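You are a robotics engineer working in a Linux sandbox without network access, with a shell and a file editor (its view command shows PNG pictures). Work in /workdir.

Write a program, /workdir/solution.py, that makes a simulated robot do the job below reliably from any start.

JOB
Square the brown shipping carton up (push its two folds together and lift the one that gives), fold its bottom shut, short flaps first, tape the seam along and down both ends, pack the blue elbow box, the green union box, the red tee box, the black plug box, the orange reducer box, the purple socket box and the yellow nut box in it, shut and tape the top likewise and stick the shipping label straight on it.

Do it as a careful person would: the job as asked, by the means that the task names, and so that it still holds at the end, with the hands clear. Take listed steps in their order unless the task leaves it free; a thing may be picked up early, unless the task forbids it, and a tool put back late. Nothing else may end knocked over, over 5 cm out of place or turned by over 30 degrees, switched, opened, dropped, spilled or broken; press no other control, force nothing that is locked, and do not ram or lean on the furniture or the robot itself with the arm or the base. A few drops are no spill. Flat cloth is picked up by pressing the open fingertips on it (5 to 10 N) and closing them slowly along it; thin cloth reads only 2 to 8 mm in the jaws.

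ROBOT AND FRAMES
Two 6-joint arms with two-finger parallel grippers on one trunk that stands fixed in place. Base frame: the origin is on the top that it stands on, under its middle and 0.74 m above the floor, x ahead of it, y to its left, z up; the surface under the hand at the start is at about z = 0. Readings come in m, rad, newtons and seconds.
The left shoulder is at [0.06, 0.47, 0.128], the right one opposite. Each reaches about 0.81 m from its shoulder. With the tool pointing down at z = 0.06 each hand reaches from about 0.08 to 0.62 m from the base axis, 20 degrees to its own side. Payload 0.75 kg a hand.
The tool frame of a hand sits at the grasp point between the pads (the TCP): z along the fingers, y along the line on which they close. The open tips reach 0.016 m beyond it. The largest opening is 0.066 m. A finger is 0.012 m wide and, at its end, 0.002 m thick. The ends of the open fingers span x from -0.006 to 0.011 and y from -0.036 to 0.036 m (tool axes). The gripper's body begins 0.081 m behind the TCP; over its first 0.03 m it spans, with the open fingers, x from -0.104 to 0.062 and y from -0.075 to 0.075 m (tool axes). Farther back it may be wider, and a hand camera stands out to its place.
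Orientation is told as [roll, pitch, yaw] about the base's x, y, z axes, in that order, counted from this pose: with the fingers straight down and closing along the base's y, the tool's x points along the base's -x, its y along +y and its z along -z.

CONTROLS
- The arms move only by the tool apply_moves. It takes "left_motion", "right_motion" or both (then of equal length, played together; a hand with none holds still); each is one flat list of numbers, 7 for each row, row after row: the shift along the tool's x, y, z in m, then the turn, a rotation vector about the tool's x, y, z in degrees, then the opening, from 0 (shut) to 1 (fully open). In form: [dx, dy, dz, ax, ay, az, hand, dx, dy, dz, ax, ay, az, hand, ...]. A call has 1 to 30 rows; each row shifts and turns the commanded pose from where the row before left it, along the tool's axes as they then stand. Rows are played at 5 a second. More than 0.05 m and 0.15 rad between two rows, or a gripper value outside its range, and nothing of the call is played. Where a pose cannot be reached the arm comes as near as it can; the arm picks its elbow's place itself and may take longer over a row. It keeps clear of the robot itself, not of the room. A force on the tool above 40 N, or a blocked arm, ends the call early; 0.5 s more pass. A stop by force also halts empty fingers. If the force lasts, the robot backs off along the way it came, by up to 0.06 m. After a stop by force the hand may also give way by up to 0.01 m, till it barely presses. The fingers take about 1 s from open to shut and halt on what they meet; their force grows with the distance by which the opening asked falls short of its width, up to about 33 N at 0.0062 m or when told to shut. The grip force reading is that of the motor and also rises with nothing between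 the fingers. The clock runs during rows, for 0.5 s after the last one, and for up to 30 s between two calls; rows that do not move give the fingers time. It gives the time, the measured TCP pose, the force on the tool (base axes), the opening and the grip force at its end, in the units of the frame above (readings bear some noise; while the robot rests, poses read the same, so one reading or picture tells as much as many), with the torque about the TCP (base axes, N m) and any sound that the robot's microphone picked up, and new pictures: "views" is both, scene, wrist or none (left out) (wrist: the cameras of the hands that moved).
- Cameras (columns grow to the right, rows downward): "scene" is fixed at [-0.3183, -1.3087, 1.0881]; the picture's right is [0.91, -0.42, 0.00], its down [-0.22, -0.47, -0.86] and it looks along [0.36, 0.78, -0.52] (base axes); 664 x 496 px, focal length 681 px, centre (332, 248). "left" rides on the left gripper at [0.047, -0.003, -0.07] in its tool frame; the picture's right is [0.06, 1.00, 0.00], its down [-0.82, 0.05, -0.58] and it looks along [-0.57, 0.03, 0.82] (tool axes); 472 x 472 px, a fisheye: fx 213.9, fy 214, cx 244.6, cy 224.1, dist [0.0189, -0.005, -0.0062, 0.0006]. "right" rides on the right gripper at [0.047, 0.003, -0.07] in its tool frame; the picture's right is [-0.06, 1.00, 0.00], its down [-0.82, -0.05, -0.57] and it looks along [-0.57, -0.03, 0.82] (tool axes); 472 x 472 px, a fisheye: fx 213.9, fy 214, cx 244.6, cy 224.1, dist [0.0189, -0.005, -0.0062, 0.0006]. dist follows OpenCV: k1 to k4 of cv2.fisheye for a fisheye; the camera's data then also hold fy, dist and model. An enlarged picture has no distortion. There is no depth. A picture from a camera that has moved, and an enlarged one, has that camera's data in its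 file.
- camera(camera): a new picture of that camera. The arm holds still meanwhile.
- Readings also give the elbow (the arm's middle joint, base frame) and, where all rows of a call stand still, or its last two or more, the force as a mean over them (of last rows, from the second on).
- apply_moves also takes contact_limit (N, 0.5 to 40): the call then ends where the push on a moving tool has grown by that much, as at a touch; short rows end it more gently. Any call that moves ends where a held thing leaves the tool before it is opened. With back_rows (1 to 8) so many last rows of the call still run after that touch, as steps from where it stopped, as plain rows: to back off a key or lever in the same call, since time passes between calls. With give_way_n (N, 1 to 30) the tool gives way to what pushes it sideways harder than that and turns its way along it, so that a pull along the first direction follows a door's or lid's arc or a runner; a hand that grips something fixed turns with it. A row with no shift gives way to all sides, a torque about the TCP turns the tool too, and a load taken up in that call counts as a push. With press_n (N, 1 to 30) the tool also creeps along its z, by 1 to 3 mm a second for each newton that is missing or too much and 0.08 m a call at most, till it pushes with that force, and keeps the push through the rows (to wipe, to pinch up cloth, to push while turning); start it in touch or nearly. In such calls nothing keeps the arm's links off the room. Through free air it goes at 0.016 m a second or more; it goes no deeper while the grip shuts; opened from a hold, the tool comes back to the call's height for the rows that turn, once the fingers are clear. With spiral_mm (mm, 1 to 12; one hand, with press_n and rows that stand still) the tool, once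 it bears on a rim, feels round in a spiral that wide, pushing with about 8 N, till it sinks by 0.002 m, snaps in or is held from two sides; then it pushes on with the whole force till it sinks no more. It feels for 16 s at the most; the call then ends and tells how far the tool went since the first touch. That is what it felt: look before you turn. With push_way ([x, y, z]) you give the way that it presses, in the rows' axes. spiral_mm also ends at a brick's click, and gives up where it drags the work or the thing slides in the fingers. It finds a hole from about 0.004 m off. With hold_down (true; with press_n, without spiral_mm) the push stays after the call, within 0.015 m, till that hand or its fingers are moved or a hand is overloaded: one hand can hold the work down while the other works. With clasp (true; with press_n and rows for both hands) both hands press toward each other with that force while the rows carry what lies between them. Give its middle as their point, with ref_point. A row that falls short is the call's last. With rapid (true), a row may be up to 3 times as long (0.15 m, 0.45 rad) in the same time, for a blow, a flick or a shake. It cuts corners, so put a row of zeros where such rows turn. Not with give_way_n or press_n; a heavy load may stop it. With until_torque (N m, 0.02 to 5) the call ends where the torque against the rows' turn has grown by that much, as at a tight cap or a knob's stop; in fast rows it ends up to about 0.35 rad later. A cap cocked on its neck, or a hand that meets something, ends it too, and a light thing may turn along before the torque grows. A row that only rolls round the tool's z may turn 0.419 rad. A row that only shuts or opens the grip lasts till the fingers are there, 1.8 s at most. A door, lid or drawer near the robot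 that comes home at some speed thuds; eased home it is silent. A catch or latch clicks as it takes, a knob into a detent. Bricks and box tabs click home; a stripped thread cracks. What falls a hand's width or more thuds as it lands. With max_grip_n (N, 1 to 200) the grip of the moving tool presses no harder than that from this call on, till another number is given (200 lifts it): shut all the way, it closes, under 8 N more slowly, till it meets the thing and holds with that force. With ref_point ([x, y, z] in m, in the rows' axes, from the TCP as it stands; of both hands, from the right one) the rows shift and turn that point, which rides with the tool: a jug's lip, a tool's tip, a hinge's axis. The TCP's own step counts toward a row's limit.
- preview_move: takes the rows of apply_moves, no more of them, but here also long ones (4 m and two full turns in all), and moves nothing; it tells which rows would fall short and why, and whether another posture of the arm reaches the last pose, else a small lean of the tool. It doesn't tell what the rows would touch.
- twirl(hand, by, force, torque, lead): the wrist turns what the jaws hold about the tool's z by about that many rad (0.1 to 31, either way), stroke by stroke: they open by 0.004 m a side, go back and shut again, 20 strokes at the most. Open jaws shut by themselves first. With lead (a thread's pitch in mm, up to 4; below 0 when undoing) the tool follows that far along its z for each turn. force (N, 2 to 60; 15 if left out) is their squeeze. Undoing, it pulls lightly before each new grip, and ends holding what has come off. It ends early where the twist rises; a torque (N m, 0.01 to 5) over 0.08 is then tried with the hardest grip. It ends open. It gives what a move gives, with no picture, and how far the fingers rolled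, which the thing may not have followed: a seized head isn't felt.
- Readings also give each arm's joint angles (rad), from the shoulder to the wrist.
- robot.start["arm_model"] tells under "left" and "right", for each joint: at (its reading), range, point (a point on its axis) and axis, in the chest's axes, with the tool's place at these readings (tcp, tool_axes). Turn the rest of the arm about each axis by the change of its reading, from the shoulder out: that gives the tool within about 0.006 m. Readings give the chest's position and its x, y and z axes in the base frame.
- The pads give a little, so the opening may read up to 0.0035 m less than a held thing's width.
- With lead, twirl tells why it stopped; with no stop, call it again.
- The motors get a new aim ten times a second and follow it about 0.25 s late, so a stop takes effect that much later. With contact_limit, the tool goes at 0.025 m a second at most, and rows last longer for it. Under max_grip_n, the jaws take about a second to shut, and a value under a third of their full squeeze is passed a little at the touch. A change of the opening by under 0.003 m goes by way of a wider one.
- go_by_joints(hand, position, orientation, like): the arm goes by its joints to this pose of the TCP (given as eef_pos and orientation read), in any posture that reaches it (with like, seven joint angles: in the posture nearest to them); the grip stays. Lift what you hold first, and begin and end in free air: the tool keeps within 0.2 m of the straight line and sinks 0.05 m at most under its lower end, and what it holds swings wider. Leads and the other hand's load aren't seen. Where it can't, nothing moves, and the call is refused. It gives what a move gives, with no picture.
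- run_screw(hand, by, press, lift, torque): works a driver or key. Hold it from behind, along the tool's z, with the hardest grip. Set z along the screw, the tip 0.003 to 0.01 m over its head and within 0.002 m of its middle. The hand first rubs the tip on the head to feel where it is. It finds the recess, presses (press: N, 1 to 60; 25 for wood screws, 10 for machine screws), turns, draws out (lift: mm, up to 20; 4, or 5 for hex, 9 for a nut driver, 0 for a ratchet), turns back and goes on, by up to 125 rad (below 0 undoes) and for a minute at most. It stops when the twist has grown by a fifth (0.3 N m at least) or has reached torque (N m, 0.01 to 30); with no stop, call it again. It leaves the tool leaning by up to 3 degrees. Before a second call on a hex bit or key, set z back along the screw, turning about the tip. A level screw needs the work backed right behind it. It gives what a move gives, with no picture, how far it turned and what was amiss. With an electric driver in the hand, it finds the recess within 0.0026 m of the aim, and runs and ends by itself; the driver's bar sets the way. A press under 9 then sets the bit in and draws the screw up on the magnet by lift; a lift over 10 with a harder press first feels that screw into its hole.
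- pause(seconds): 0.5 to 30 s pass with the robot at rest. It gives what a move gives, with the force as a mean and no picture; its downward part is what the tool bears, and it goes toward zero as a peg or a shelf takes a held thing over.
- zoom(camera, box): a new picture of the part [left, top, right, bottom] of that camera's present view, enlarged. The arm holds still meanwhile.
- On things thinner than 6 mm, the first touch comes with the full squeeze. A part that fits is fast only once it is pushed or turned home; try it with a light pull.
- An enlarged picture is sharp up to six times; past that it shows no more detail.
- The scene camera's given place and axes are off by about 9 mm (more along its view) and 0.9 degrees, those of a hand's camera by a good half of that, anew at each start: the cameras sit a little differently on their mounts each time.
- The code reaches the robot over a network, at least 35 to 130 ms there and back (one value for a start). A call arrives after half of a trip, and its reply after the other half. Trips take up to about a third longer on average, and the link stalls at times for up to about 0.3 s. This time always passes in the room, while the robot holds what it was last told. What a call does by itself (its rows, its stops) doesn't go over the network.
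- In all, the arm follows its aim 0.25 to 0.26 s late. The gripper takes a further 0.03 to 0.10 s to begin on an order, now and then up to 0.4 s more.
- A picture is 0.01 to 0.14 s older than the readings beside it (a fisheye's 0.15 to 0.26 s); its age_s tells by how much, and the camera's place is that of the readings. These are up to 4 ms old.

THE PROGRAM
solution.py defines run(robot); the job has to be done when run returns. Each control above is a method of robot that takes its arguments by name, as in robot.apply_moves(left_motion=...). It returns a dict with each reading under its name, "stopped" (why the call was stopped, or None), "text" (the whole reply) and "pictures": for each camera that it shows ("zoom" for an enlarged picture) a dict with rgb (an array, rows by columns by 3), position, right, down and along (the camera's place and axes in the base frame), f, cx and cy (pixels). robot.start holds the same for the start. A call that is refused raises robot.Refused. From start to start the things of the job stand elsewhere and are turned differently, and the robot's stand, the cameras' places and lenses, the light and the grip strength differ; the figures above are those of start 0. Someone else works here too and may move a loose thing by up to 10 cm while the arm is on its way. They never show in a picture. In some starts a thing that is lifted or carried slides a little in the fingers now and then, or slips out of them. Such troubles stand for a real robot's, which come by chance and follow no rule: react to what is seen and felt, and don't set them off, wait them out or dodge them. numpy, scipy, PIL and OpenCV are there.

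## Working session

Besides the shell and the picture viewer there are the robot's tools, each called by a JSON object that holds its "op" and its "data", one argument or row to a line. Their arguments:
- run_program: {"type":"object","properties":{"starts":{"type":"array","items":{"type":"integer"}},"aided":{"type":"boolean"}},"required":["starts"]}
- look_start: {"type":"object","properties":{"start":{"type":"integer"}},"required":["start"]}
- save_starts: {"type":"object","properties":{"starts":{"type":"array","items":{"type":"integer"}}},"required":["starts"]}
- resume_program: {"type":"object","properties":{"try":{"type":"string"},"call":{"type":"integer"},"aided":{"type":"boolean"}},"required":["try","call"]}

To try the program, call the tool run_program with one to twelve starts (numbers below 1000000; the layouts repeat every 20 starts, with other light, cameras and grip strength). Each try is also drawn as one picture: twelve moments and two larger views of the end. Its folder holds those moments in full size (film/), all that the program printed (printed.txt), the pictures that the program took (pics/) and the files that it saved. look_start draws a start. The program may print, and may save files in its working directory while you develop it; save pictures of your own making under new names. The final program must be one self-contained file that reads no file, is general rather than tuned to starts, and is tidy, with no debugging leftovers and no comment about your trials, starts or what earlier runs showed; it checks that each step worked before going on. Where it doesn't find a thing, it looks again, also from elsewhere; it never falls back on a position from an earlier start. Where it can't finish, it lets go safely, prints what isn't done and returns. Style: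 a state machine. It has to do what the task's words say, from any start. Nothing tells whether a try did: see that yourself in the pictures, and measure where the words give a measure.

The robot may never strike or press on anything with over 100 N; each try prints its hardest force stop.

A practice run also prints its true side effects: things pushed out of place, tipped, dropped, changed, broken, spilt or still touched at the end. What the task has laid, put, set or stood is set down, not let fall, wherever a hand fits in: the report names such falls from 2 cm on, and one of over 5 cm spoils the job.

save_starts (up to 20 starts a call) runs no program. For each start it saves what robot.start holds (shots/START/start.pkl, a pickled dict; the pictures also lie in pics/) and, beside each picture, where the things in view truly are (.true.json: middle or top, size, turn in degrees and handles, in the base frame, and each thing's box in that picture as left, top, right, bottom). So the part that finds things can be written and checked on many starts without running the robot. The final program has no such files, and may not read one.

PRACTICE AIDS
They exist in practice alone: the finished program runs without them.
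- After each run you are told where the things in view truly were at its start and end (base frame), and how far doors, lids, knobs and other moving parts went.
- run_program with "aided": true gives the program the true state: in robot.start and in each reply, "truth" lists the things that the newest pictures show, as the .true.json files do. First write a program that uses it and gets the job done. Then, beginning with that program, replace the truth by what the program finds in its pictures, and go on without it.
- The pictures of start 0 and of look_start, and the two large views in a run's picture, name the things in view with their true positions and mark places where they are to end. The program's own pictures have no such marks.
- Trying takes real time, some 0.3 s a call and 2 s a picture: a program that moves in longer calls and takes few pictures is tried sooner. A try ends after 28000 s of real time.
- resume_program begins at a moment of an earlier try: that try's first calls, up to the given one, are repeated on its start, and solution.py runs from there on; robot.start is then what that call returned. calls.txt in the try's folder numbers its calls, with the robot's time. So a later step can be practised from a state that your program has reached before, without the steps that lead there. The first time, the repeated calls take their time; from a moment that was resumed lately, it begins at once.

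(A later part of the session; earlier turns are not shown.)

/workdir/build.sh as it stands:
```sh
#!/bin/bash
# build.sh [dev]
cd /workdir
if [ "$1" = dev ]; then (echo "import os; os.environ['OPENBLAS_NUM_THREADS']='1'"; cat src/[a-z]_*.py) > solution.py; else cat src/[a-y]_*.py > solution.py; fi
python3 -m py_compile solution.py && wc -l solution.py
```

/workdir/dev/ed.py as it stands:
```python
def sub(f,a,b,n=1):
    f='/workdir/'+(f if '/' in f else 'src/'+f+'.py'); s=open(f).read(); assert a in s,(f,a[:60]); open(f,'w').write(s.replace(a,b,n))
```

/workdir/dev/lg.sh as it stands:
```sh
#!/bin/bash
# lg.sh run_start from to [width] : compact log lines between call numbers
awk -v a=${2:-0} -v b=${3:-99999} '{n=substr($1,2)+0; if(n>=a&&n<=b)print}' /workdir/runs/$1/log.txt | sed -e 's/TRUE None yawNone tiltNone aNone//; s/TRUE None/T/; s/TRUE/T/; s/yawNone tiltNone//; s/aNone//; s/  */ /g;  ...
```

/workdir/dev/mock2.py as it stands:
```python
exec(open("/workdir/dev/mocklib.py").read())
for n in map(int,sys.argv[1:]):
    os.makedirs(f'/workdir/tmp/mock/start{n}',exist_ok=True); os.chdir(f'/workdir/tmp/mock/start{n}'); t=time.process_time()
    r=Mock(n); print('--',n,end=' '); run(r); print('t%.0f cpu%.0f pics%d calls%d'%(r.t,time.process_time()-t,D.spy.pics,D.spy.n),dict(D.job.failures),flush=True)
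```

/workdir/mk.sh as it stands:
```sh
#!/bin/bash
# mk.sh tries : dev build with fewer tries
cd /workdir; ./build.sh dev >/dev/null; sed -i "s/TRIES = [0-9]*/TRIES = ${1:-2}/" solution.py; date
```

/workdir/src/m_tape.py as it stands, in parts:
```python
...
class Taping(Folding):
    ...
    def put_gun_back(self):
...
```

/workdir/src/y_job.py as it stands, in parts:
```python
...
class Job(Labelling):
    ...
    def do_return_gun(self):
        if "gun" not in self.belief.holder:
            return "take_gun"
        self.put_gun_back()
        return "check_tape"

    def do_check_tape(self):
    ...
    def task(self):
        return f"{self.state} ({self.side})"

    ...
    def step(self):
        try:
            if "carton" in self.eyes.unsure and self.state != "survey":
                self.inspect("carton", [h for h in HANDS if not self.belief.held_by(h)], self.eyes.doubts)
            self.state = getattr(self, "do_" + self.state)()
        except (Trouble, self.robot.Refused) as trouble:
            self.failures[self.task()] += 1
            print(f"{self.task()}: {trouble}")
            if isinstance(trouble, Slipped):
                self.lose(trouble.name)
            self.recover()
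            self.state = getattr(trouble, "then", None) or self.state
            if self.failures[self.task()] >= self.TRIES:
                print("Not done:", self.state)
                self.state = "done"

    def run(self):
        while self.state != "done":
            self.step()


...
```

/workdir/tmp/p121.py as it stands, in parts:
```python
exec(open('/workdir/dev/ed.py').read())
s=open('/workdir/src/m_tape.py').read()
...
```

```bash
cd /workdir && cat src/l_flaps.py src/j_boxes.py
```

```text
# ---------------------------------------------------------------- folding the flaps

END, HALF = (LENGTH + CARD) / 2, (WIDTH + CARD) / 2
OWN_LONG = {"left": BACK, "right": FRONT}
UPPER_FLAPS = [("carton", 4 + flap) for flap in range(4)]
SHORT_FLAPS = [UPPER_FLAPS[RIGHT], UPPER_FLAPS[LEFT]]
CREASED, TUCKED, SPRUNG_BACK, SPLAYED = 55, 86, 53, -47


def swung(fold, radius, offset):
    """How far inward and up from its hinge a point lies that is offset toward a folded flap's outer face."""
    s, c = np.sin(fold * DEG), np.cos(fold * DEG)
    return radius * s - offset * c, radius * c + offset * s


def finger_pose(point, which, R, flip, opening):
    """The pose that brings one fingertip to a point: that on the side -y of the axes R (which = 1), or the other (-1)."""
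    return tip_pose(point + which * (opening / 2 + 0.0015) * R[:, 1], rolled(R, flip), opening)


class Site:
    """A hand's frame at the standing carton: s runs along the seam, w across it, z up from the carton's middle.

    The right hand's frame is turned half round, so each hand has its own short flap at -s and its own long one at +w.
    """

    def __init__(self, state, hand):
        self.middle, self.R = state[:3].copy(), turn(2, state[3] + (hand == "right") * np.pi)

    def point(self, s, w, z):
        return self.middle + self.R @ [s, w, z]

    def top(self, s, w, height=0.0):
        """A point over the shut flaps."""
        return self.point(s, w, LONG_HINGE + CARD / 2 + height)

    def axes(self, azimuth, pitch, roll=0.0):
        return self.R @ turn(2, azimuth * DEG) @ turn(1, pitch * DEG) @ turn(0, roll * DEG) @ frame(X, Y)

    def by_short(self, inward, up, w):
        return self.point(inward - END, w, SHORT_HINGE + 0.001 + up)

    def by_long(self, inward, up, s):
        return self.point(s, HALF - inward, LONG_HINGE + up)


class Folding(Squaring):
    def site(self, hand):
        return Site(self.belief["carton"], hand)

    def folds(self):
        """The folds of the upper long and short flaps, in degrees."""
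        upper = self.belief["carton"][UPPER:LOWER] / DEG
        return upper[[FRONT, BACK]], upper[[RIGHT, LEFT]]

    def expect_flaps(self, front=None, back=None, short=None, doubt=6, shift=0.005):
        """The flaps are about to be worked on and should end at these folds."""
        self.eyes.doubts = [self.belief["carton"].copy()]
        self.belief.loosen("carton", carton_noise(shift, 500 * shift, 400 * shift))
        for flap, fold in enumerate((front, short, back, short)):
            if fold is not None:
                self.belief.set("carton", [fold * DEG], [doubt * DEG], first=UPPER + flap)

    def review(self, hands=HANDS):
        """Look at the carton from where the hands have left it, and from farther off if that is not enough."""
        if not self.glance("carton", hands).confirms("carton"):
            self.inspect("carton", hands)

    def creasing(self, hand, flip, azimuth, roll, pitch):
        """The shut fingers fold a short flap flat, turned so that the hand passes between the long flaps."""
        site = self.site(hand)
        R = site.axes(azimuth, pitch, roll + 180 * flip)
        w = -np.clip((90 - self.belief["carton"][SKEW] / DEG) * 0.002, -0.012, 0.012)
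        first = self.folds()[1].min()

        def at(fold, offset=0.005, radius=0.055):
            return tip_pose(site.by_short(*swung(fold, radius, offset), w), R, 0.0)

        return {"hover": [at(first, 0.03, 0.085)], "meet": [at(first, 0.02)],
                "fold": [at(fold) for fold in np.linspace(first, 100, 8)], "leave": [at(75), at(50), at(30, 0.025, 0.09)]}

    CREASES = dict.fromkeys(HANDS, [(abs(azimuth) / 60 + abs(abs(roll) - 45) / 150 + abs(pitch - 52) / 60, flip, azimuth, roll, pitch)
                                    for flip in (0, 1) for azimuth in (0, -10) for roll in (45, -45, 70) for pitch in (52, 45)])

    def crease_short(self):
        """Fold both short flaps down once; that makes them supple and squares the walls."""
        script = self.prepare("carton", self.creasing, self.CREASES, SHORT_FLAPS)
        self.expect_flaps(short=CREASED)
        script.run("meet", "fold", step=0.01, slack=0.02)
        self.arms.pause(8)
        script.run("leave", step=0.018)
        self.review()

    def bending(self, hand, flip, azimuth, pitch, goal):
        site = self.site(hand)
        R = site.axes(azimuth, pitch, 180 * flip)
        first = self.belief["carton"][UPPER + OWN_LONG[hand]] / DEG
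        way = 1 if goal > self.folds()[0].mean() else -1
        s = -0.03 * ramp(max(first, goal), 10, 40)
        beside = min(HALF, swung(first, FLAP, 0)[0] - 0.025 * way)
        rest = goal - way * min(45, 0.5 * abs(goal) + 22)

        def at(fold, radius=0.057):
            return tip_pose(site.by_long(*swung(fold, radius, 0.004 * way), s), R, 0.0)

        def level(inward, up):
            return tip_pose(site.by_long(inward, up, s), R, 0.0)

        return {"hover": [level(beside, 0.11)], "meet": [level(beside, swung(first, 0.057, 0.004 * way)[1])],
                "bend": [at(fold) for fold in np.linspace(first, goal, 8)],
                "leave": [at((goal + rest) / 2), at(rest), level(swung(rest, FLAP, 0)[0] - 0.012 * way, 0.12)]}

    def bend_long(self, goal, rest, hold=0.5):
        """Push both long flaps, outward or inward, to a fold from which they spring back to rest."""
        variants = [(abs(azimuth + 19) / 100 + abs(pitch - 55) / 60, flip, azimuth, pitch, goal)
                    for flip in (0, 1) for azimuth in (-19, -8, -30) for pitch in (55, 48, 62)]
        script = self.prepare("carton", self.bending, dict.fromkeys(HANDS, variants), UPPER_FLAPS)
        self.expect_flaps(rest, rest, min(CREASED, self.folds()[1].mean()))
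        script.run("meet", "bend", step=0.01, slack=0.025)
        self.arms.pause(hold)
        script.run("leave", step=0.016)
        self.review()

    def straddling(self, hand, flip, azimuth, pitch):
        """Long flaps jam on short ones that are not flat. So each hand straddles a long flap and holds a short one down
        with its inner finger; the right hand's outer finger folds the front flap while the left one's braces the carton."""
        site = self.site(hand)
        leaning = min(0, self.belief["carton"][UPPER + OWN_LONG[hand]])
        roll, opening, radius = (52, FULL_OPENING, 0.052) if hand == "right" else (25, 0.046, 0.06)
        reach = (opening + 0.003) * site.axes(azimuth, pitch, roll)[:, 1] @ site.R
        clear = HALF - max(0.014, reach[1] - 0.016 + FLAP * np.sin(leaning))

        def inner(point):
            return finger_pose(point, 1, site.axes(azimuth, pitch, roll), flip, opening)

        def holding_short(fold, w):
            return inner(site.by_short(*swung(fold, radius, 0.004), w))

        def outer(fold, roll, opening, out=0.003):
            point = site.by_long(*swung(fold, 0.044, out), radius - END + reach[0])
            return finger_pose(point, -1, site.axes(azimuth, pitch, roll), flip, opening)

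        hover = inner(site.by_short(-0.01, 0.066, clear))
        stages = {"hover": [hover], "short": [holding_short(fold, clear) for fold in (35, 50, 65, 80, 96)],
                  "brace": [holding_short(96, HALF - 0.008 - reach[1])]}
        if hand == "left":
            return {**stages, "leave": [holding_short(96, clear), holding_short(60, clear), hover]}
        return {**stages, "start": [holding_short(96, HALF - 0.028 - reach[1])],
                "fold": [outer(*step) for step in ((55, 42, 0.06), (66, 30, 0.054), (78, 5, 0.05), (97, -12, 0.045))],
                "ease": [outer(70, -20, 0.05), outer(45, -20, 0.055)], "leave": [outer(45, -10, 0.055, 0.07)]}

    STRADDLES = dict.fromkeys(HANDS, [(abs(azimuth) / 40 + abs(pitch - 38) / 30, flip, azimuth, pitch)
                                      for flip in (0, 1) for azimuth in (0, -6, 6) for pitch in (38, 43)])

    def shut_front(self):
        script = self.prepare("carton", self.straddling, self.STRADDLES, UPPER_FLAPS)
        self.expect_flaps(front=SPRUNG_BACK, back=0, short=TUCKED, shift=0.007)
        script.run("hover", "short", step=0.01, slack=0.022)
        script.run("brace", "start", step=0.006, slack=0.025)
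        script.run("fold", step=0.01, slack=0.028)
        self.arms.pause(4)
        script.run("ease", "leave", step=0.016)
        self.review()

    def hooking(self, hand, flip, azimuth, pitch):
        """The left hand braces the carton while the right one presses the front flap down and hooks a finger
        over the front wall. That holds the carton in turn while the left hand folds the back flap."""
        site = self.site(hand)
        first = self.belief["carton"][UPPER + OWN_LONG[hand]] / DEG

        def at(fold, offset=0.004, radius=0.058 if hand == "left" else 0.046, opening=0.064):
            point = site.by_long(*swung(fold, radius, offset), -0.014)
            if hand == "left":
                return finger_pose(point, 0, site.axes(1.5 * azimuth - 43, pitch + 4, 45), flip, 0.0)
            return finger_pose(point, 1, site.axes(azimuth, pitch, -26), flip, opening)

        pressing = [at(fold) for fold in np.linspace(first, 101, 8)]
        leave = [at(70), at(45), at(35, 0.05)]
        if hand == "left":
            return {"hover": [at(0, 0.035, 0.06)], "meet": [at(0, 0.016, 0), at(0, 0.003, -0.004)], "hook": [],
                    "rise": [at(0, 0.014, 0), at(first, 0.014)], "fold": pressing, "leave": pressing[-1:] + leave}
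        return {"hover": [at(first, 0.06)], "meet": [at(first, 0.025), at(first, 0.015)],
                "hook": pressing + [at(101, opening=0.052)] * 2, "leave": [at(101)] + leave}

    def shut_back(self):
        script = self.prepare("carton", self.hooking, self.STRADDLES, UPPER_FLAPS)
        self.expect_flaps(front=SPRUNG_BACK, back=SPRUNG_BACK, short=TUCKED, shift=0.007)
        script.run("meet", "hook", "rise", "fold", step=0.01, slack=0.028)
        self.arms.pause(20)
        script.run("leave", step=0.016)
        self.review()

    def folded(self):
        """Whether the upper flaps lie shut as far as they will without tape."""
        long, short = self.folds()
        return short.min() > 70 and long.min() > 42

    def fold_next(self, rounds):
        """Do whatever the upper flaps need next."""
        (front, back), short = self.folds()
        if short.min() > 70 and front > 30:
            self.shut_back()
        elif max(front, back) > 4:
            self.bend_long(-22, -4)
        elif short.min() < 35:
            self.crease_short()
        elif min(front, back) < -12:
            self.bend_long(12 + 2 * rounds, -5)
        else:
            self.shut_front()


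# ---------------------------------------------------------------- carrying the small boxes

IN_HAND = np.array([0.003, 0.002, 0.003, 3 * DEG, 3 * DEG, 3 * DEG])
SET_DOWN = np.array([0.003, 0.003, 0.0005, 4 * DEG, 0.002, 0.002])
OFF_CENTRE, FINGER_ROOM, LEANS = 0.008, 0.092, (0, 20, -20, 38, -38)


def plot(centre, yaw, length, width):
    """A rectangle of the bench, as a tall placed solid."""
    return cuboid(length, width, 1.0, ""), turn(2, yaw), np.asarray(centre[:3]) * FLAT


def rim(length, width, z, count=14):
    """Points round a level rectangle."""
    corners = np.array(rectangle(-length / 2, length / 2, -width / 2, width / 2, z))
    return np.vstack([np.linspace(a, b, count, endpoint=False) for a, b in zip(corners, np.roll(corners, -1, axis=0))])


def gaps_to(points, solids):
    """Distance of each point from the nearest of the placed solids' bounding boxes (negative inside)."""
    least = np.inf
    for solid, R, p in solids:
        outside = np.abs((np.atleast_2d(points) - p) @ R) - solid.half
        least = np.minimum(least, np.linalg.norm(np.maximum(outside, 0), axis=1) + np.minimum(outside.max(axis=1), 0))
    return least


def stance(R):
    """For a box with axes R: which axis is upright, which is the shorter level one, and the axes set exactly level."""
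    upright = int(np.abs(R[2]).argmax())
    up = R[:, upright] * np.sign(R[2, upright])
    tilt = cross(up, Z)
    return upright, 1 if upright == 2 else 2, rot(unit(tilt) * np.arcsin(norm(tilt))) @ R


class Carrying(Surveying):
    def holding(self, name, p, R, opening=0.0):
        """The pose of the hand that brings the thing it holds to a place."""
        state = self.belief[name]
        tool_R = R @ attitude(state).T
        return Pose(p - tool_R @ state[:3], tool_R, opening)

    def box_grip(self, name, side, lean, opening):
        p, R = self.belief.pose(name)
        upright, narrow, level = stance(R)
        down = frame(-Z, side * level[:, narrow])
        tool_R = down @ turn(1, lean * DEG)
        point = p + (BOX_SIZE[upright] / 2 - 0.002 - abs(lean) * 0.0002) * Z - OFF_CENTRE * down[:, 0]
        return {"hover": [Pose(point - 0.06 * tool_R[:, 2], tool_R, opening)],
                "down": [Pose(point - 0.03 * tool_R[:, 2], tool_R, opening), Pose(point, tool_R, opening)],
                "lift": [Pose(point + 0.06 * Z, tool_R, 0.0)]}

    def box_grips(self, leans):
        return [(abs(lean) / 40 + 30 * (FULL_OPENING - opening), side, lean, opening)
                for side in (1, -1) for lean in leans for opening in (FULL_OPENING, 0.056)]

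    def can_grip(self, name, leans=(0,)):
        options = self.options(lambda _, *variant: self.box_grip(name, *variant), {"left": self.box_grips(leans)})
        return bool(self.arms.rate("left", options["left"], Room(self.arms, "left", touch=[name], other=False), least=0.004))

    def box_dragging(self, hand, name, shift, flip, azimuth, pitch):
        p, R = self.belief.pose(name)
        tool_R = rolled(frame(heading(azimuth, pitch), heading(azimuth + 90)), flip)
        top = p + BOX_SIZE[stance(R)[0]] / 2 * Z - 0.006 * unit(shift)

        def at(share, z):
            return tip_pose(top + share * shift + z * Z, tool_R, 0.018)

        return {"hover": [at(0, 0.045)], "down": [at(0, 0.015), at(0, 0.002)], "drag": [at(1, 0.002)], "leave": [at(1, 0.05)]}

    def drag_box(self, name):
        """Draw a box that cannot be gripped where it lies out into the open, with the fingertips on its top."""
        arms, belief = self.arms, self.belief
        p = belief.pose(name)[0]
        solids = belief.solids([n for n in belief.things() if n in THINGS and n != name]) + FIXTURES
        shifts = []
        for length, azimuth in itertools.product((0.05, 0.08, 0.11, 0.15), range(0, 360, 20)):
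            shift = length * heading(azimuth)
            gaps, reach = gaps_to(p + np.linspace(0, 1, 6)[:, None] * shift, solids), norm((p + shift - SHOULDER["left"]) * FLAT)
            if gaps.min() > min(gaps[0], 0.04) - 0.002:
                shifts.append((length + 4 * max(0, abs(reach - 0.37) - 0.14) + 8 * max(0, 0.06 - gaps[-1]), shift))
        variants = [(2 * cost + abs(pitch - 60) / 150, name, shift, flip, azimuth, pitch)
                    for cost, shift in sorted(shifts, key=lambda s: s[0])[:3]
                    for flip in (0, 1) for azimuth in range(0, 360, 30) for pitch in (70, 55, 42)]
        if not variants:
            raise Trouble(f"the {name} box is hemmed in")
        script = self.prepare(name, self.box_dragging, {"left": variants})
        script.run("down")
        self.bear_down(["left"], 0.003)
        shift = script.variants["left"][1]
        belief.loosen(name, [0.01, 0.01, 0, 15 * DEG])
        belief[name][:3] += shift
        arms.follow(step=0.008, left=[Pose(arms.pose("left").p + shift)])
        script.run("leave", step=0.02)
        self.eyes.tumbled.add(name)
        self.inspect(name, ["left"], pitch=70)

    def take_box_aside(self, name, needed):
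        """Move a box to where it is out of the way and can be gripped from straight above."""
        if name not in self.belief.holder:
            if not self.can_grip(name, LEANS):
                return self.drag_box(name)
            self.pick_box(name, LEANS)
        self.park_box(name, needed)

    def pick_box(self, name, leans=(0,), hand="left"):
        arms, belief = self.arms, self.belief
        if name in self.eyes.unsure:
            self.inspect(name, [hand])
        script = self.prepare(name, lambda _, *variant: self.box_grip(name, *variant), {hand: self.box_grips(leans)})
        size = BOX_SIZE[stance(belief.pose(name)[1])[1]]
        script.run("down", step=0.015, slack=0.007)
        arms.grip(**{hand: 0.0})
        if not size - 0.007 < arms.width(hand) < size + 0.003:
            arms.grip(**{hand: FULL_OPENING})
            self.eyes.unsure.add(name)
            self.eyes.tumbled.add(name)
            raise Trouble(f"the {name} box was missed")
        arms.hold(name, hand, IN_HAND)
        script.run("lift", step=0.02)
        self.check_held(name)

    def check_held(self, name):
        """See how a thing sits in the fingers now."""
        self.belief.loosen(name, IN_HAND * [1, 0.2, 1, 0.3, 0.3, 3])
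        self.eyes.study([self.eyes.look(self.belief.holder[name])])

    def box_placing(self, name, spot, R):
        """Stages that set the held box down with its middle over a spot, turned as R."""
        hand = self.belief.holder[name]
        place = self.holding(name, spot + (BOX_SIZE[stance(R)[0]] / 2 + 0.002) * Z, R)
        opened = min(FULL_OPENING, self.arms.width(hand) + 0.013)
        return {"hover": [Pose(place.p + 0.085 * Z, place.R, 0.0)],
                "down": [Pose(place.p + 0.02 * Z, place.R, 0.0), place],
                "open": [Pose(place.p, place.R, opened)] * 2,
                "leave": [Pose(place.p + 0.085 * Z, place.R, opened)]}

    def free_spots(self, name, needed):
        """Places (x, y, azimuth) for a box, off the needed plots and with room for the fingers; snug ones come first."""
        belief = self.belief
        places = np.array(list(itertools.product(np.arange(0.04, 0.58, 0.015), np.arange(0.1, 0.545, 0.015), range(0, 180, 30))))
        reach = np.linalg.norm(places[:, :2] - SHOULDER["left"][:2], axis=1)
        places, reach = (values[(reach > 0.2) & (reach < 0.52)] for values in (places, reach))
        others = [n for n in belief.things() if n in THINGS and n != name]
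        solids = belief.solids(others) + FIXTURES
        for other in set(others) & set(BOXES):
            p, R = belief.pose(other)
            needed = needed + [plot(p, azimuth_of(R[:, stance(R)[1]]) * DEG, FINGER_ROOM, 0.03)]

        def room(points, solids):
            spread = points @ turn(2, places[:, 2] * DEG).transpose(0, 2, 1) + (places * FLAT)[:, None]
            return gaps_to(spread.reshape(-1, 3), solids).reshape(len(places), -1).min(axis=1)

        gap = np.minimum(room(rim(*BOX_SIZE[:2], 0.02, 3), solids + needed), room(rim(0.03, FINGER_ROOM, 0.02, 3), solids))
        moved = np.linalg.norm(places[:, :2] - belief.pose(name)[0][:2], axis=1)
        cost = 0.2 * moved + 2 * np.abs(gap - 0.012) + 2 * np.maximum(np.abs(reach - 0.35) - 0.1, 0)
        return [places[i] for i in np.argsort(cost) if gap[i] > 0.007]

    def park_box(self, name, needed):
        """Set the held box down on the bench, where it is out of the way and easy to take up again."""
        hand = self.belief.holder[name]
        _, narrow, level = stance(self.belief.pose(name)[1])
        level = turn(2, (90 - azimuth_of(level[:, narrow])) * DEG) @ level

        def maker(_, place, turned):
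            return self.box_placing(name, place * FLAT, turn(2, (place[2] + turned) * DEG) @ level)

        places = self.free_spots(name, needed)[:400]
        for first in range(0, len(places), 20):
            variants = {hand: [(0.01 * k, place, turned) for k, place in enumerate(places[first:first + 20]) for turned in (0, 180)]}
            try:
                choices = self.arms.choose(self.options(maker, variants), other=False)
            except Trouble:
                continue
            self.go(choices)
            self.check_held(name)
            script = self.script(maker, {hand: choices[hand].option[2]})
            script.run("down", step=0.015)
            self.set_free(name)
            script.run("open", "leave", step=0.025)
            self.eyes.study([self.eyes.look(hand)])
            return
        raise Trouble(f"there is no room for the {name} box")

    def set_free(self, name, floor=0.0):
        """The held box will now rest level on the floor under it."""
        self.belief.let_go(name, SET_DOWN)
        p, R = self.belief.pose(name)
        upright, _, level = stance(R)
        self.belief.set(name, as_state(p * FLAT + (floor + BOX_SIZE[upright] / 2) * Z, level @ turn(1, 1e-3)), SET_DOWN)

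    def box_gap(self, name, plots):
        p, R = self.belief.pose(name)
        return gaps_to(p + MODELS[name].solids[0].corners @ R.T, plots).min()

    def clear_boxes(self, needed):
        """Carry away every box that lies on the needed plots."""
        for _ in range(2 * len(BOXES)):
            name = self.belief.held_by("left")
            if name is None:
                loose = [n for n in BOXES if n not in self.packed]
                in_the_way = [n for n in loose if self.box_gap(n, needed) < 0.002]
                if not in_the_way:
                    return
                name = max(in_the_way, key=lambda n: self.belief[n][1])
            self.take_box_aside(name, needed)
        raise Trouble("the bench does not get clear")
```

```bash
cd /workdir && cp dev/extra.py tmp/extra_path.py && : > dev/extra.py && cat > tmp/p122.py <<'E'
exec(open('/workdir/dev/ed.py').read())
sub('y_job','''        self.put_gun_back()
        return "check_tape"
''','''        self.put_gun_back()
        return "check_tape" if self.side in self.taped else "fold"
''')
sub('y_job','''            self.state = getattr(trouble, "then", None) or self.state
            if self.failures[self.task()] >= self.TRIES:
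                print("Not done:", self.state)
                self.state = "done"
''','''            if self.failures[self.task()] >= self.TRIES:
                print("Not done:", self.state)
                self.state = "done"
            elif self.state == "tape" and "gun" in self.belief.holder:
                self.state = "return_gun"
            else:
                self.state = getattr(trouble, "then", None) or self.state
''')
E
python3 tmp/p122.py && echo '{"truth":1,"snap":["lay","near","draw","middle"],"stop":[]}' > tmp/cfg.json && ./mk.sh 3 && time python3 dev/mock2.py 7 2>&1 | tail -3; cp runs/067_start7/ck_239_tape.pkl tmp/resume_7.pkl
```

```text
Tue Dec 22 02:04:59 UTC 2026
-- 7 t842 cpu26 pics173 calls319 {}
real	0m28.256s
user	0m26.484s
sys	0m0.332s
```

{"op": "resume_program", "data": {
  "try": "067_start7",
  "call": 239,
  "aided": true
}}

```text
start 7: the program ran to its end; ended at 1073 s after 353 calls; force stops 7, the hardest at 40 N; side effects: oc gun is still touched; picture: runs/079_start7/film.png
truly, at the start (base frame, m): brown shipping carton middle [0.316, 0.112, 0.002], turned -82.0 degrees; blue elbow box middle [0.144, 0.215, 0.018], turned -134.0 degrees; brown shipping carton inside top [0.272, 0.105, 0.079], turned -82.0 degrees; green union box middle [0.438, 0.267, 0.018], turned -160.0 degrees; red tee box middle [0.499, 0.354, 0.018], turned 154.0 degrees; black plug box middle [0.404, 0.491, 0.018], turned 49.0 degrees; orange reducer box middle [0.1, 0.298, 0.018], turned -158.0 degrees; purple socket box middle [0.275, 0.377, 0.018], turned 20.0 degrees; yellow nut box middle [0.305, 0.284, 0.018], turned -18.0 degrees; shipping label middle [0.214, -0.229, 0.075], turned -85.0 degrees; red tape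 gun middle [0.377, -0.402, 0.029], turned 4.0 degrees; label feeder middle [0.24, -0.227, 0.038], turned -85.0 degrees; brown shipping carton left wall middle [0.312, 0.146, 0.008], turned to 2.0 degrees (shut 90.0, open 0.0); brown shipping carton left bottom flap middle [0.228, 0.135, 0.008], turned to 0.0 degrees (shut 90.0, open 0.0); brown shipping carton left top flap middle [0.396, 0.158, 0.008], turned to 0.0 degrees (shut 90.0, open 0.0); brown shipping carton front bottom flap middle [0.229, 0.099, 0.002], turned to 0.0 degrees (shut 90.0, open 0.0)
truly, at the end (base frame, m): brown shipping carton middle [0.401, 0.034, 0.052], turned -63.0 degrees; shipping label middle [0.214, -0.229, 0.075], turned -85.0 degrees; red tape gun middle [0.147, 0.122, 0.187], turned -76.0 degrees; brown shipping carton left top flap middle [0.299, 0.064, 0.099], turned to 89.9 degrees (shut 90.0, open 0.0); brown shipping carton left wall middle [0.281, 0.098, 0.052], turned to 90.0 degrees (shut 90.0, open 0.0); brown shipping carton back top flap middle [0.299, -0.019, 0.103], turned to 90.2 degrees (shut 90.0, open 0.0); brown shipping carton back wall middle [0.265, -0.036, 0.052], turned to 90.0 degrees (shut 90.0, open 0.0); brown shipping carton front top flap middle [0.367, 0.017, 0.103], turned to 90.3 degrees (shut 90.0, open 0.0); brown shipping carton right top flap middle [0.367, -0.066, 0.099], turned to 89.9 degrees (shut 90.0, open 0.0); brown shipping carton right wall middle [0.384, -0.1, 0.052], turned to 90.0 degrees (shut 90.0, open 0.0)
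truly, parts that move: brown shipping carton left wall turns from 90 (shut) to 0 (open) degrees: 2 at the start, 2 to 90 on the way, 90 at the end; brown shipping carton left bottom flap turns from 90 (shut) to 0 (open) degrees: 0 at the start, 0 to 90 on the way, 89.7 at the end; brown shipping carton left top flap turns from 90 (shut) to 0 (open) degrees: 0 at the start, -0.5 to 99.7 on the way, 89.9 at the end; brown shipping carton front bottom flap turns from 90 (shut) to 0 (open) degrees: 0 at the start, 0 to 90.3 on the way, 90 at the end; brown shipping carton back bottom flap turns from 90 (shut) to 0 (open) degrees: 52.8 at the start, 52.8 to 90.3 on the way, 90 at the end; brown shipping carton back wall turns from 90 (shut) to 0 (open) degrees: 92.5 at the start, 90 to 92.6 on the way, 90 at the end; brown shipping carton right bottom flap turns from 90 (shut) to 0 (open) degrees: 88.7 at the start, 88.7 to 90 on the way, 89.7 at the end; brown shipping carton right wall turns from 90 (shut) to 0 (open) degrees: 87.4 at the start, 87.4 to 90 on the way, 90 at the end
tape (top): a move was stopped: stopped in row 10 (right hand): the force on the tool passed its limit at 40 N (the readings are from after the stop); the commanded pose is now the measured one
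return_gun (top): an arm met something on its way
return_gun (top): an arm met something on its way
return_gun (top): an arm met something on its way
Not done: return_gun
```

```bash
cd /workdir && dev/lg.sh 079_start7 246 9999 150 | sed -e 's/ T \[.*yaw[-0-9.]* tilt90 a87 bB90 fB90 lB90 rB90//' | head -150
```

```text
#246 t460 look rls 0.7s car 311/337 gun 112/173[-1,1,2] 
#246 t460 carton [352 -10 126] [-52 0 0] sk88 up[52 88 52 87] | T [353 -10 127] yaw-52.0 tilt90 a88 bB53 fB53 lB89 rB89
#247 t464 hold roller[167 15 57] rot[4 1 0] l[0 -1 11] w40
#248 t466 lower roller[139 0 -46] rot[0 -7 0] r[2 2 -5] w22
#249 t467 touch roller[128 0 -43] rot[0 -9 0] r[4 -2 -1] w22
#250 t468 stick roller[126 3 -45] rot[1 -8 -2] r[7 -4 -3] w22
#251 t469 apply_moves heard: rip
#251 t469 stick roller[128 3 -46] rot[1 -8 -2] r[6 -5 -3] w23
#252 t471 apply_moves heard: rip
#252 t471 climb roller[117 11 19] rot[3 -4 0] r[2 0 -1] w22
#253 t474 apply_moves heard: rip
#253 t474 edge roller[73 7 13] rot[5 1 -1] r[0 -5 15] w22
#254 t477 aside roller[72 7 13] rot[5 1 -1] l[1 1 -1] w0
#255 t481 apply_moves heard: rip, rip, rip
#255 t481 along roller[-83 7 12] rot[5 2 -1] r[2 -7 15] w22
#256 t484 anchor roller[-84 7 12] rot[4 2 -1] l[0 -4 19] w0
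#257 t487 apply_moves heard: rip
#257 t487 over roller[-117 2 7] rot[3 -18 0] r[-1 -4 11] w22
#258 t491 tilt roller[-150 0 -11] rot[-1 -35 1] r[0 1 -7] w22
#259 t493 meet roller[-128 -1 -20] rot[0 -49 2] r[-1 -1 -7] w22
#260 t495 apply_moves heard: rip
#260 t495 down roller[-129 0 -50] rot[0 -50 5] r[-9 2 -5] w25
#261 t496 off roller[-156 6 -52] rot[1 -43 4] r[0 0 -7] w25
#262 t500 apply_moves heard: snap
#262 t500 tear roller[-118 15 73] rot[3 -4 1] r[2 1 -8] w22
#263 t502 leave roller[-66 16 84] rot[3 1 1] l[1 2 -2] w0 r[2 2 -7] w22
#263 t502 ===== return_gun cpu 3 pics 3 real 189
#263 t502 go r 0.29 [18, 0, -90] q[-0.2 0.4 1.8 0.5 1.9 2.2]
#268 t516 look rs 0.3s car 154/172 gun 124/154[1,0,2] pur 8/12 
#268 t516 carton [351 -10 126] [-52 0 0] sk89 up[90 89 89 89] |
#268 t516 go r 0.62 [-13, 0, 90] q[0.7 0.3 1.9 -0.5 2. -2.2]
#273 t536 look rs 0.7s car 152/172 gun 60/67[2,0,3] pur 8/12 
#273 t536 carton [351 -10 126] [-52 0 0] sk89 up[89 89 88 89] |
#274 t542 down r[1 -2 1] w22
#275 t543 open r[1 -3 0] w46
#276 t545 leave r[0 -1 1] w46
#278 t545 look rs 0.8s car 159/184 yel 7/13 
#278 t545 carton [350 -10 127] [-52 0 0] sk89 up[89 88 87 89] |
#278 t545 ===== check_tape cpu 7 pics 9 real 301
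#278 t545 go l 0.95 q[-1.1 -0.3 1.7 0.1 1.2 -0.2] r 0.79 q[0.5 0.4 0.9 0.5 1.8 -1.3]
#283 t550 look lrs 0.5s car 304/344 red 19/28 bla 6/9 
#283 t550 carton [350 -10 126] [-52 0 0] sk89 up[89 88 88 89] |
#283 t550 cover [1. 1. 1.]
#283 t550 ===== turn_over cpu 8 pics 12 real 317
#283 t550 place ('fold', 'tape') [0.33 0. -62. ] [np.float64(0.81), np.float64(0.94)]
#283 t550 go l 0.79 [0, -35, -1] q[-0.8 -0.2 2.3 -1.2 0.5 0.7] r 0.99 [0, 0, -1] q[0.4 0.6 1. 0.8 1.7 -1.8]
#287 t556 look lrs 0.5s car 342/380 
#287 t556 carton [351 -10 126] [-52 0 0] sk89 up[89 88 89 89] | T [352 -11 127] yaw-52.0 tilt90 a87 lB90 rB90
#288 t559 meet l[0 2 0] w65 r[0 0 -1] w66 T [352 -11 127] yaw-52.0 tilt90 a87 lB90 rB90
#289 t560 squeeze l[-4 1 0] w66 r[10 -12 0] w66 T [354 -16 126] yaw-50.0 tilt90 a87 lB90 rB90
#292 t577 carry l[-1 3 -2] w65 r[10 -14 -5] w66 T [332 -6 118] yaw-66.0 tilt83 a87 fB90 lB90 rB90
#293 t579 down l[-4 1 3] w66 r[10 -14 -4] w66 T [330 -8 52] yaw-66.0 tilt90 a87 fB90 lB90 rB90
#294 t582 leave l[1 0 0] w66 r[1 -3 0] w66 T [328 -5 52] yaw-65.0 tilt90 a87 lB90 rB90
#294 t582 go l 0.95 q[-1. -0.2 1.8 -0. 1. 0. ] r 0.96 q[1.1 -0.2 1.8 -0. 1. 0. ]
#298 t588 look lrs 0.6s car 341/363 yel 7/11 
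#298 t588 carton [328 -5 52] [-65 0 0] sk93 up[0 1 1 -1] | T [328 -5 52] yaw-65.0 tilt90 a87 
#298 t588 ===== turn_over cpu 13 pics 18 real 417
#298 t588 ===== splay cpu 13 pics 18 real 417
#298 t588 go l 0.98 [0, -19, 55, -85] q[-0.8 0.3 1.3 -0.4 1.1 0.7] r 0.98 [0, -19, 55, -85] q[0.9 0.1 1.5 0.5 1. -0.9]
#303 t594 look lrs 0.5s car 283/315 
#303 t594 carton [328 -4 52] [-65 0 0] sk93 up[0 1 1 0] | T [328 -5 52] yaw-65.0 tilt90 a87 
#304 t596 meet l[2 1 1] w0 r[2 -1 1] w0 T [328 -5 52] yaw-65.0 tilt90 a87 
#305 t600 bend l[-3 -4 5] w0 r[2 0 6] w0 T [328 -7 52] yaw-67.0 tilt90 a87 bB90 bT-82 fB90 fT-83
#307 t613 leave l[2 1 -1] w0 r[0 0 -1] w0 T [328 -7 52] yaw-67.0 tilt90 a87 bT-49 fT-50
#310 t613 look lrs 0.5s car 380/408 red 13/22 
#310 t613 carton [328 -6 52] [-66 0 0] sk93 up[-48 -1 -51 0] | T [328 -7 52] yaw-67.0 tilt90 a87 bT-49 fT-50
#311 t617 ===== pack cpu 16 pics 24 real 482
#311 t617 go l 0.96 [-1, 0, 0.07] q[-1.5 -0.1 2.1 -0. 1.1 -0.5]
#315 t624 look ls 0.3s car 116/125 
#316 t626 down l[-1 0 1] w66 T [328 -7 52] yaw-67.0 tilt90 a87 bT-49 lB90
#318 t628 lift l[2 0 0] w42 T [328 -7 52] yaw-67.0 tilt90 a87 bT-49 lB90
#319 t628 look l 0.2s car 66/69 blu 62/62[-1,0,-2] 
#319 t628 go l 0.14 ['blue', (0.028, -0.033), 0, 1] q[-1. 0.4 1. -0. 1.3 -1.5]
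#322 t634 look ls 0.4s car 296/324 blu 82/88[-2,-1,3] 
#323 t637 above l[0 1 -3] w42 T [328 -7 52] yaw-67.0 tilt90 a87 bB90 bT-49 fB90 rB90
#324 t638 down l[0 1 -2] w41
#325 t640 open l[0 0 -4] w54
#326 t643 leave l[-1 1 1] w54 T [328 -7 52] yaw-67.0 tilt90 a87 bT-49 fT-50
#327 t643 look l 0.2s car 107/117 gun 24/37 
#327 t643 ===== pack cpu 17 pics 30 real 538
#327 t643 go l 0.92 [1, 0, 0.07] q[-0.5 0.3 1.6 0. 1.2 0.1]
#331 t647 look ls 0.3s car 90/106 
#332 t649 down l[-1 3 2] w66 T yaw-67.0 tilt90 a87 fB90 fT-50 lB90
#334 t652 lift l[0 1 2] w42 T yaw-67.0 tilt90 a87 fB90 fT-50 lB90
#335 t652 look l 0.1s gre 62/62[-1,1,0] 
#335 t652 go l 0.09 ['green', (-0.028, -0.033), 0, 1] q[-1. 0.4 1. -0. 1.3 -1.5]
#338 t656 look ls 0.4s car 301/321 gre 88/88[1,1,0] 
#339 t660 above l[-1 1 -2] w42 T [328 -7 52] yaw-67.0 tilt90 a87 bB90 bT-49 fB90 lB90
#340 t661 down l[-1 2 -2] w42
#341 t662 open l[-1 2 -3] w53
#342 t665 leave l[0 0 6] w54 T [328 -8 52] yaw-67.0 tilt90 a87 bT-49 fT-50
#343 t665 found green [291 0 26] [23. 0. -0.]
#343 t665 look l 0.7s car 117/123 
#343 t665 ===== pack cpu 20 pics 36 real 579
#343 t665 go l 0.97 [-1, 0, 0.07] q[-0.3 0.4 1.4 0. 1.3 0.2]
#347 t670 look ls 2.4s car 44/59 
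#348 t674 down l[-1 3 2] w66 T yaw-67.0 tilt90 a87 fT-50
#350 t677 lift l[0 4 1] w42 T yaw-67.0 tilt90 a87 fT-50
#351 t677 look l 0.2s red 62/62[0,1,0] 
#351 t677 go l 0.10 ['red', (0.028, 0.033), 0, 1] q[-1.1 0.4 1. 0. 1.3 1.7]
#354 t682 look ls 0.4s car 301/312 red 86/88[0,0,0] 
#355 t686 above l[0 2 -3] w42 T [328 -8 52] yaw-67.0 tilt90 a87 bB90 fB90 fT-50 rB90
#356 t687 down l[1 1 2] w42
#357 t688 open l[1 1 1] w53
#358 t690 leave l[0 -1 3] w53 T [328 -8 52] yaw-67.0 tilt90 a87 bT-49 fT-50
#359 t690 look l 0.1s car 98/109 fee 10/19 blu 6/13 gre 10/15 
#359 t690 ===== pack cpu 24 pics 42 real 619
#359 t690 go l 0.97 [-1, 0, 0.07] q[0.1 0. 2. 0. 1.1 2.3]
#363 t696 look ls 0.3s car 49/49 ora 9/15 
#364 t698 down l[-1 1 1] w66 T [328 -8 52] yaw-67.0 tilt90 a87 bT-49
#366 t701 lift l[-1 1 0] w42 T [328 -8 52] yaw-67.0 tilt90 a87 bT-49
#367 t701 look l 0.1s car 30/31 bla 51/63[0,1,0] pur 12/22 yel 7/11 
#367 t701 go l 0.03 ['black', (-0.028, 0.033), 0, 1] q[-1.1 0.4 1. 0. 1.4 1.7]
#370 t705 look ls 0.3s car 301/316 bla 64/88[2,1,0] 
#371 t708 above l[1 2 -3] w42 T [328 -8 52] yaw-67.0 tilt90 a87 bB90 fB90 fT-50 lB90
#372 t709 down l[0 3 -2] w42
#373 t711 open l[0 3 -3] w53
#374 t713 leave l[3 -1 4] w53 T [328 -8 52] yaw-67.0 tilt90 a87 bT-49 fT-50
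#375 t713 look l 0.1s car 101/111 fee 10/21 blu 7/13 gre 9/13 red 14/24 
#375 t713 ===== pack cpu 25 pics 48 real 669
#375 t713 go l 0.36 [-1, 20, 0.07] q[-1.8 -0.3 2.5 0.3 1.2 0.8]
#379 t718 look ls 0.2s 
#380 t720 down l[1 1 2] w66 T yaw-67.0 tilt90 a87 lB90
#382 t722 lift l[1 2 1] w41 T yaw-67.0 tilt90 a87 lB90
#383 t722 look l 0.1s ora 58/58[,1,-2,-1] 
#383 t722 go l 0.97 [[0.18, 0.18, 150.0], 180] q[-1.4 -0.2 2.2 0.3 0.9 2.1]
#385 t725 look l 1.2s car 18/34 ora 58/58[,1,-1,-1] pur 4/17 yel 1/10 
#386 t728 down l[0 3 0] w41 T [328 -8 52] yaw-67.0 tilt90 a87 bB90 lB90
#387 t730 open l[0 3 -1] w54 T [328 -8 52] yaw-67.0 tilt90 a87 bB90 lB90
#388 t731 leave l[1 1 0] w54 T [328 -8 52] yaw-67.0 tilt90 a87 bT-49 lB90
#389 t731 look l 1.2s pur 7/12 UNSURE ['carton']
#389 t731 ===== pack cpu 29 pics 53 real 708
#389 t731 go l 0.97 q[-1. -0.1 1.7 -0. 1. 0. ] r 0.98 q[1. -0.2 1.8 -0. 1. 0. ]
#394 t739 look lrs 3.9s car 454/500 yel 8/13 
#394 t739 go l 0.99 [1, 0, 0.07] q[-1.2 -0. 2.1 -0. 1.1 -0.7]
#397 t746 look ls 0.2s car 138/147 pur 7/13 
#398 t748 down l[-2 1 1] w66 T [328 -8 52] yaw-67.0 tilt90 a87 bT-49 lB90
#400 t751 lift l[-1 -1 1] w41 T [328 -8 52] yaw-67.0 tilt90 a87 bT-49 lB90
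#401 t751 look l 0.1s car 28/29 ora 50/59[-1,0,-3] pur 7/11 
#401 t751 go l 0.80 ['orange', (0.028, -0.033), 5, 1] q[-1. 0.3 1.2 -0.1 1.1 -1.4]
#405 t757 look ls 0.4s car 300/319 ora 77/85[,1,2,-1] 
#406 t760 above l[2 2 -2] w41 T [328 -8 52] yaw-67.0 tilt90 a87 bB90 bT-49 rB90
#407 t761 down l[2 1 0] w41 T [328 -8 52] yaw-67.0 tilt90 a87 bB90 bT-49 rB90
#408 t762 open l[2 2 0] w54 T [328 -8 52] yaw-67.0 tilt90 a87 bB90 bT-49 rB90
#409 t764 leave l[0 2 2] w54 T [328 -8 52] yaw-67.0 tilt90 a87 bT-49 fT-50
#410 t764 look l 0.1s car 107/113 red 11/20 bla 10/15 
#410 t764 ===== pack cpu 35 pics 62 real 769
#410 t764 go l 0.97 [1, 0, 0.07] q[-0.4 -0.3 2.3 -0. 1.1 -0.8]
#414 t769 look ls 0.2s car 20/20 
#415 t771 down l[-1 2 2] w66 T yaw-67.0 tilt90 a87 lB90
```

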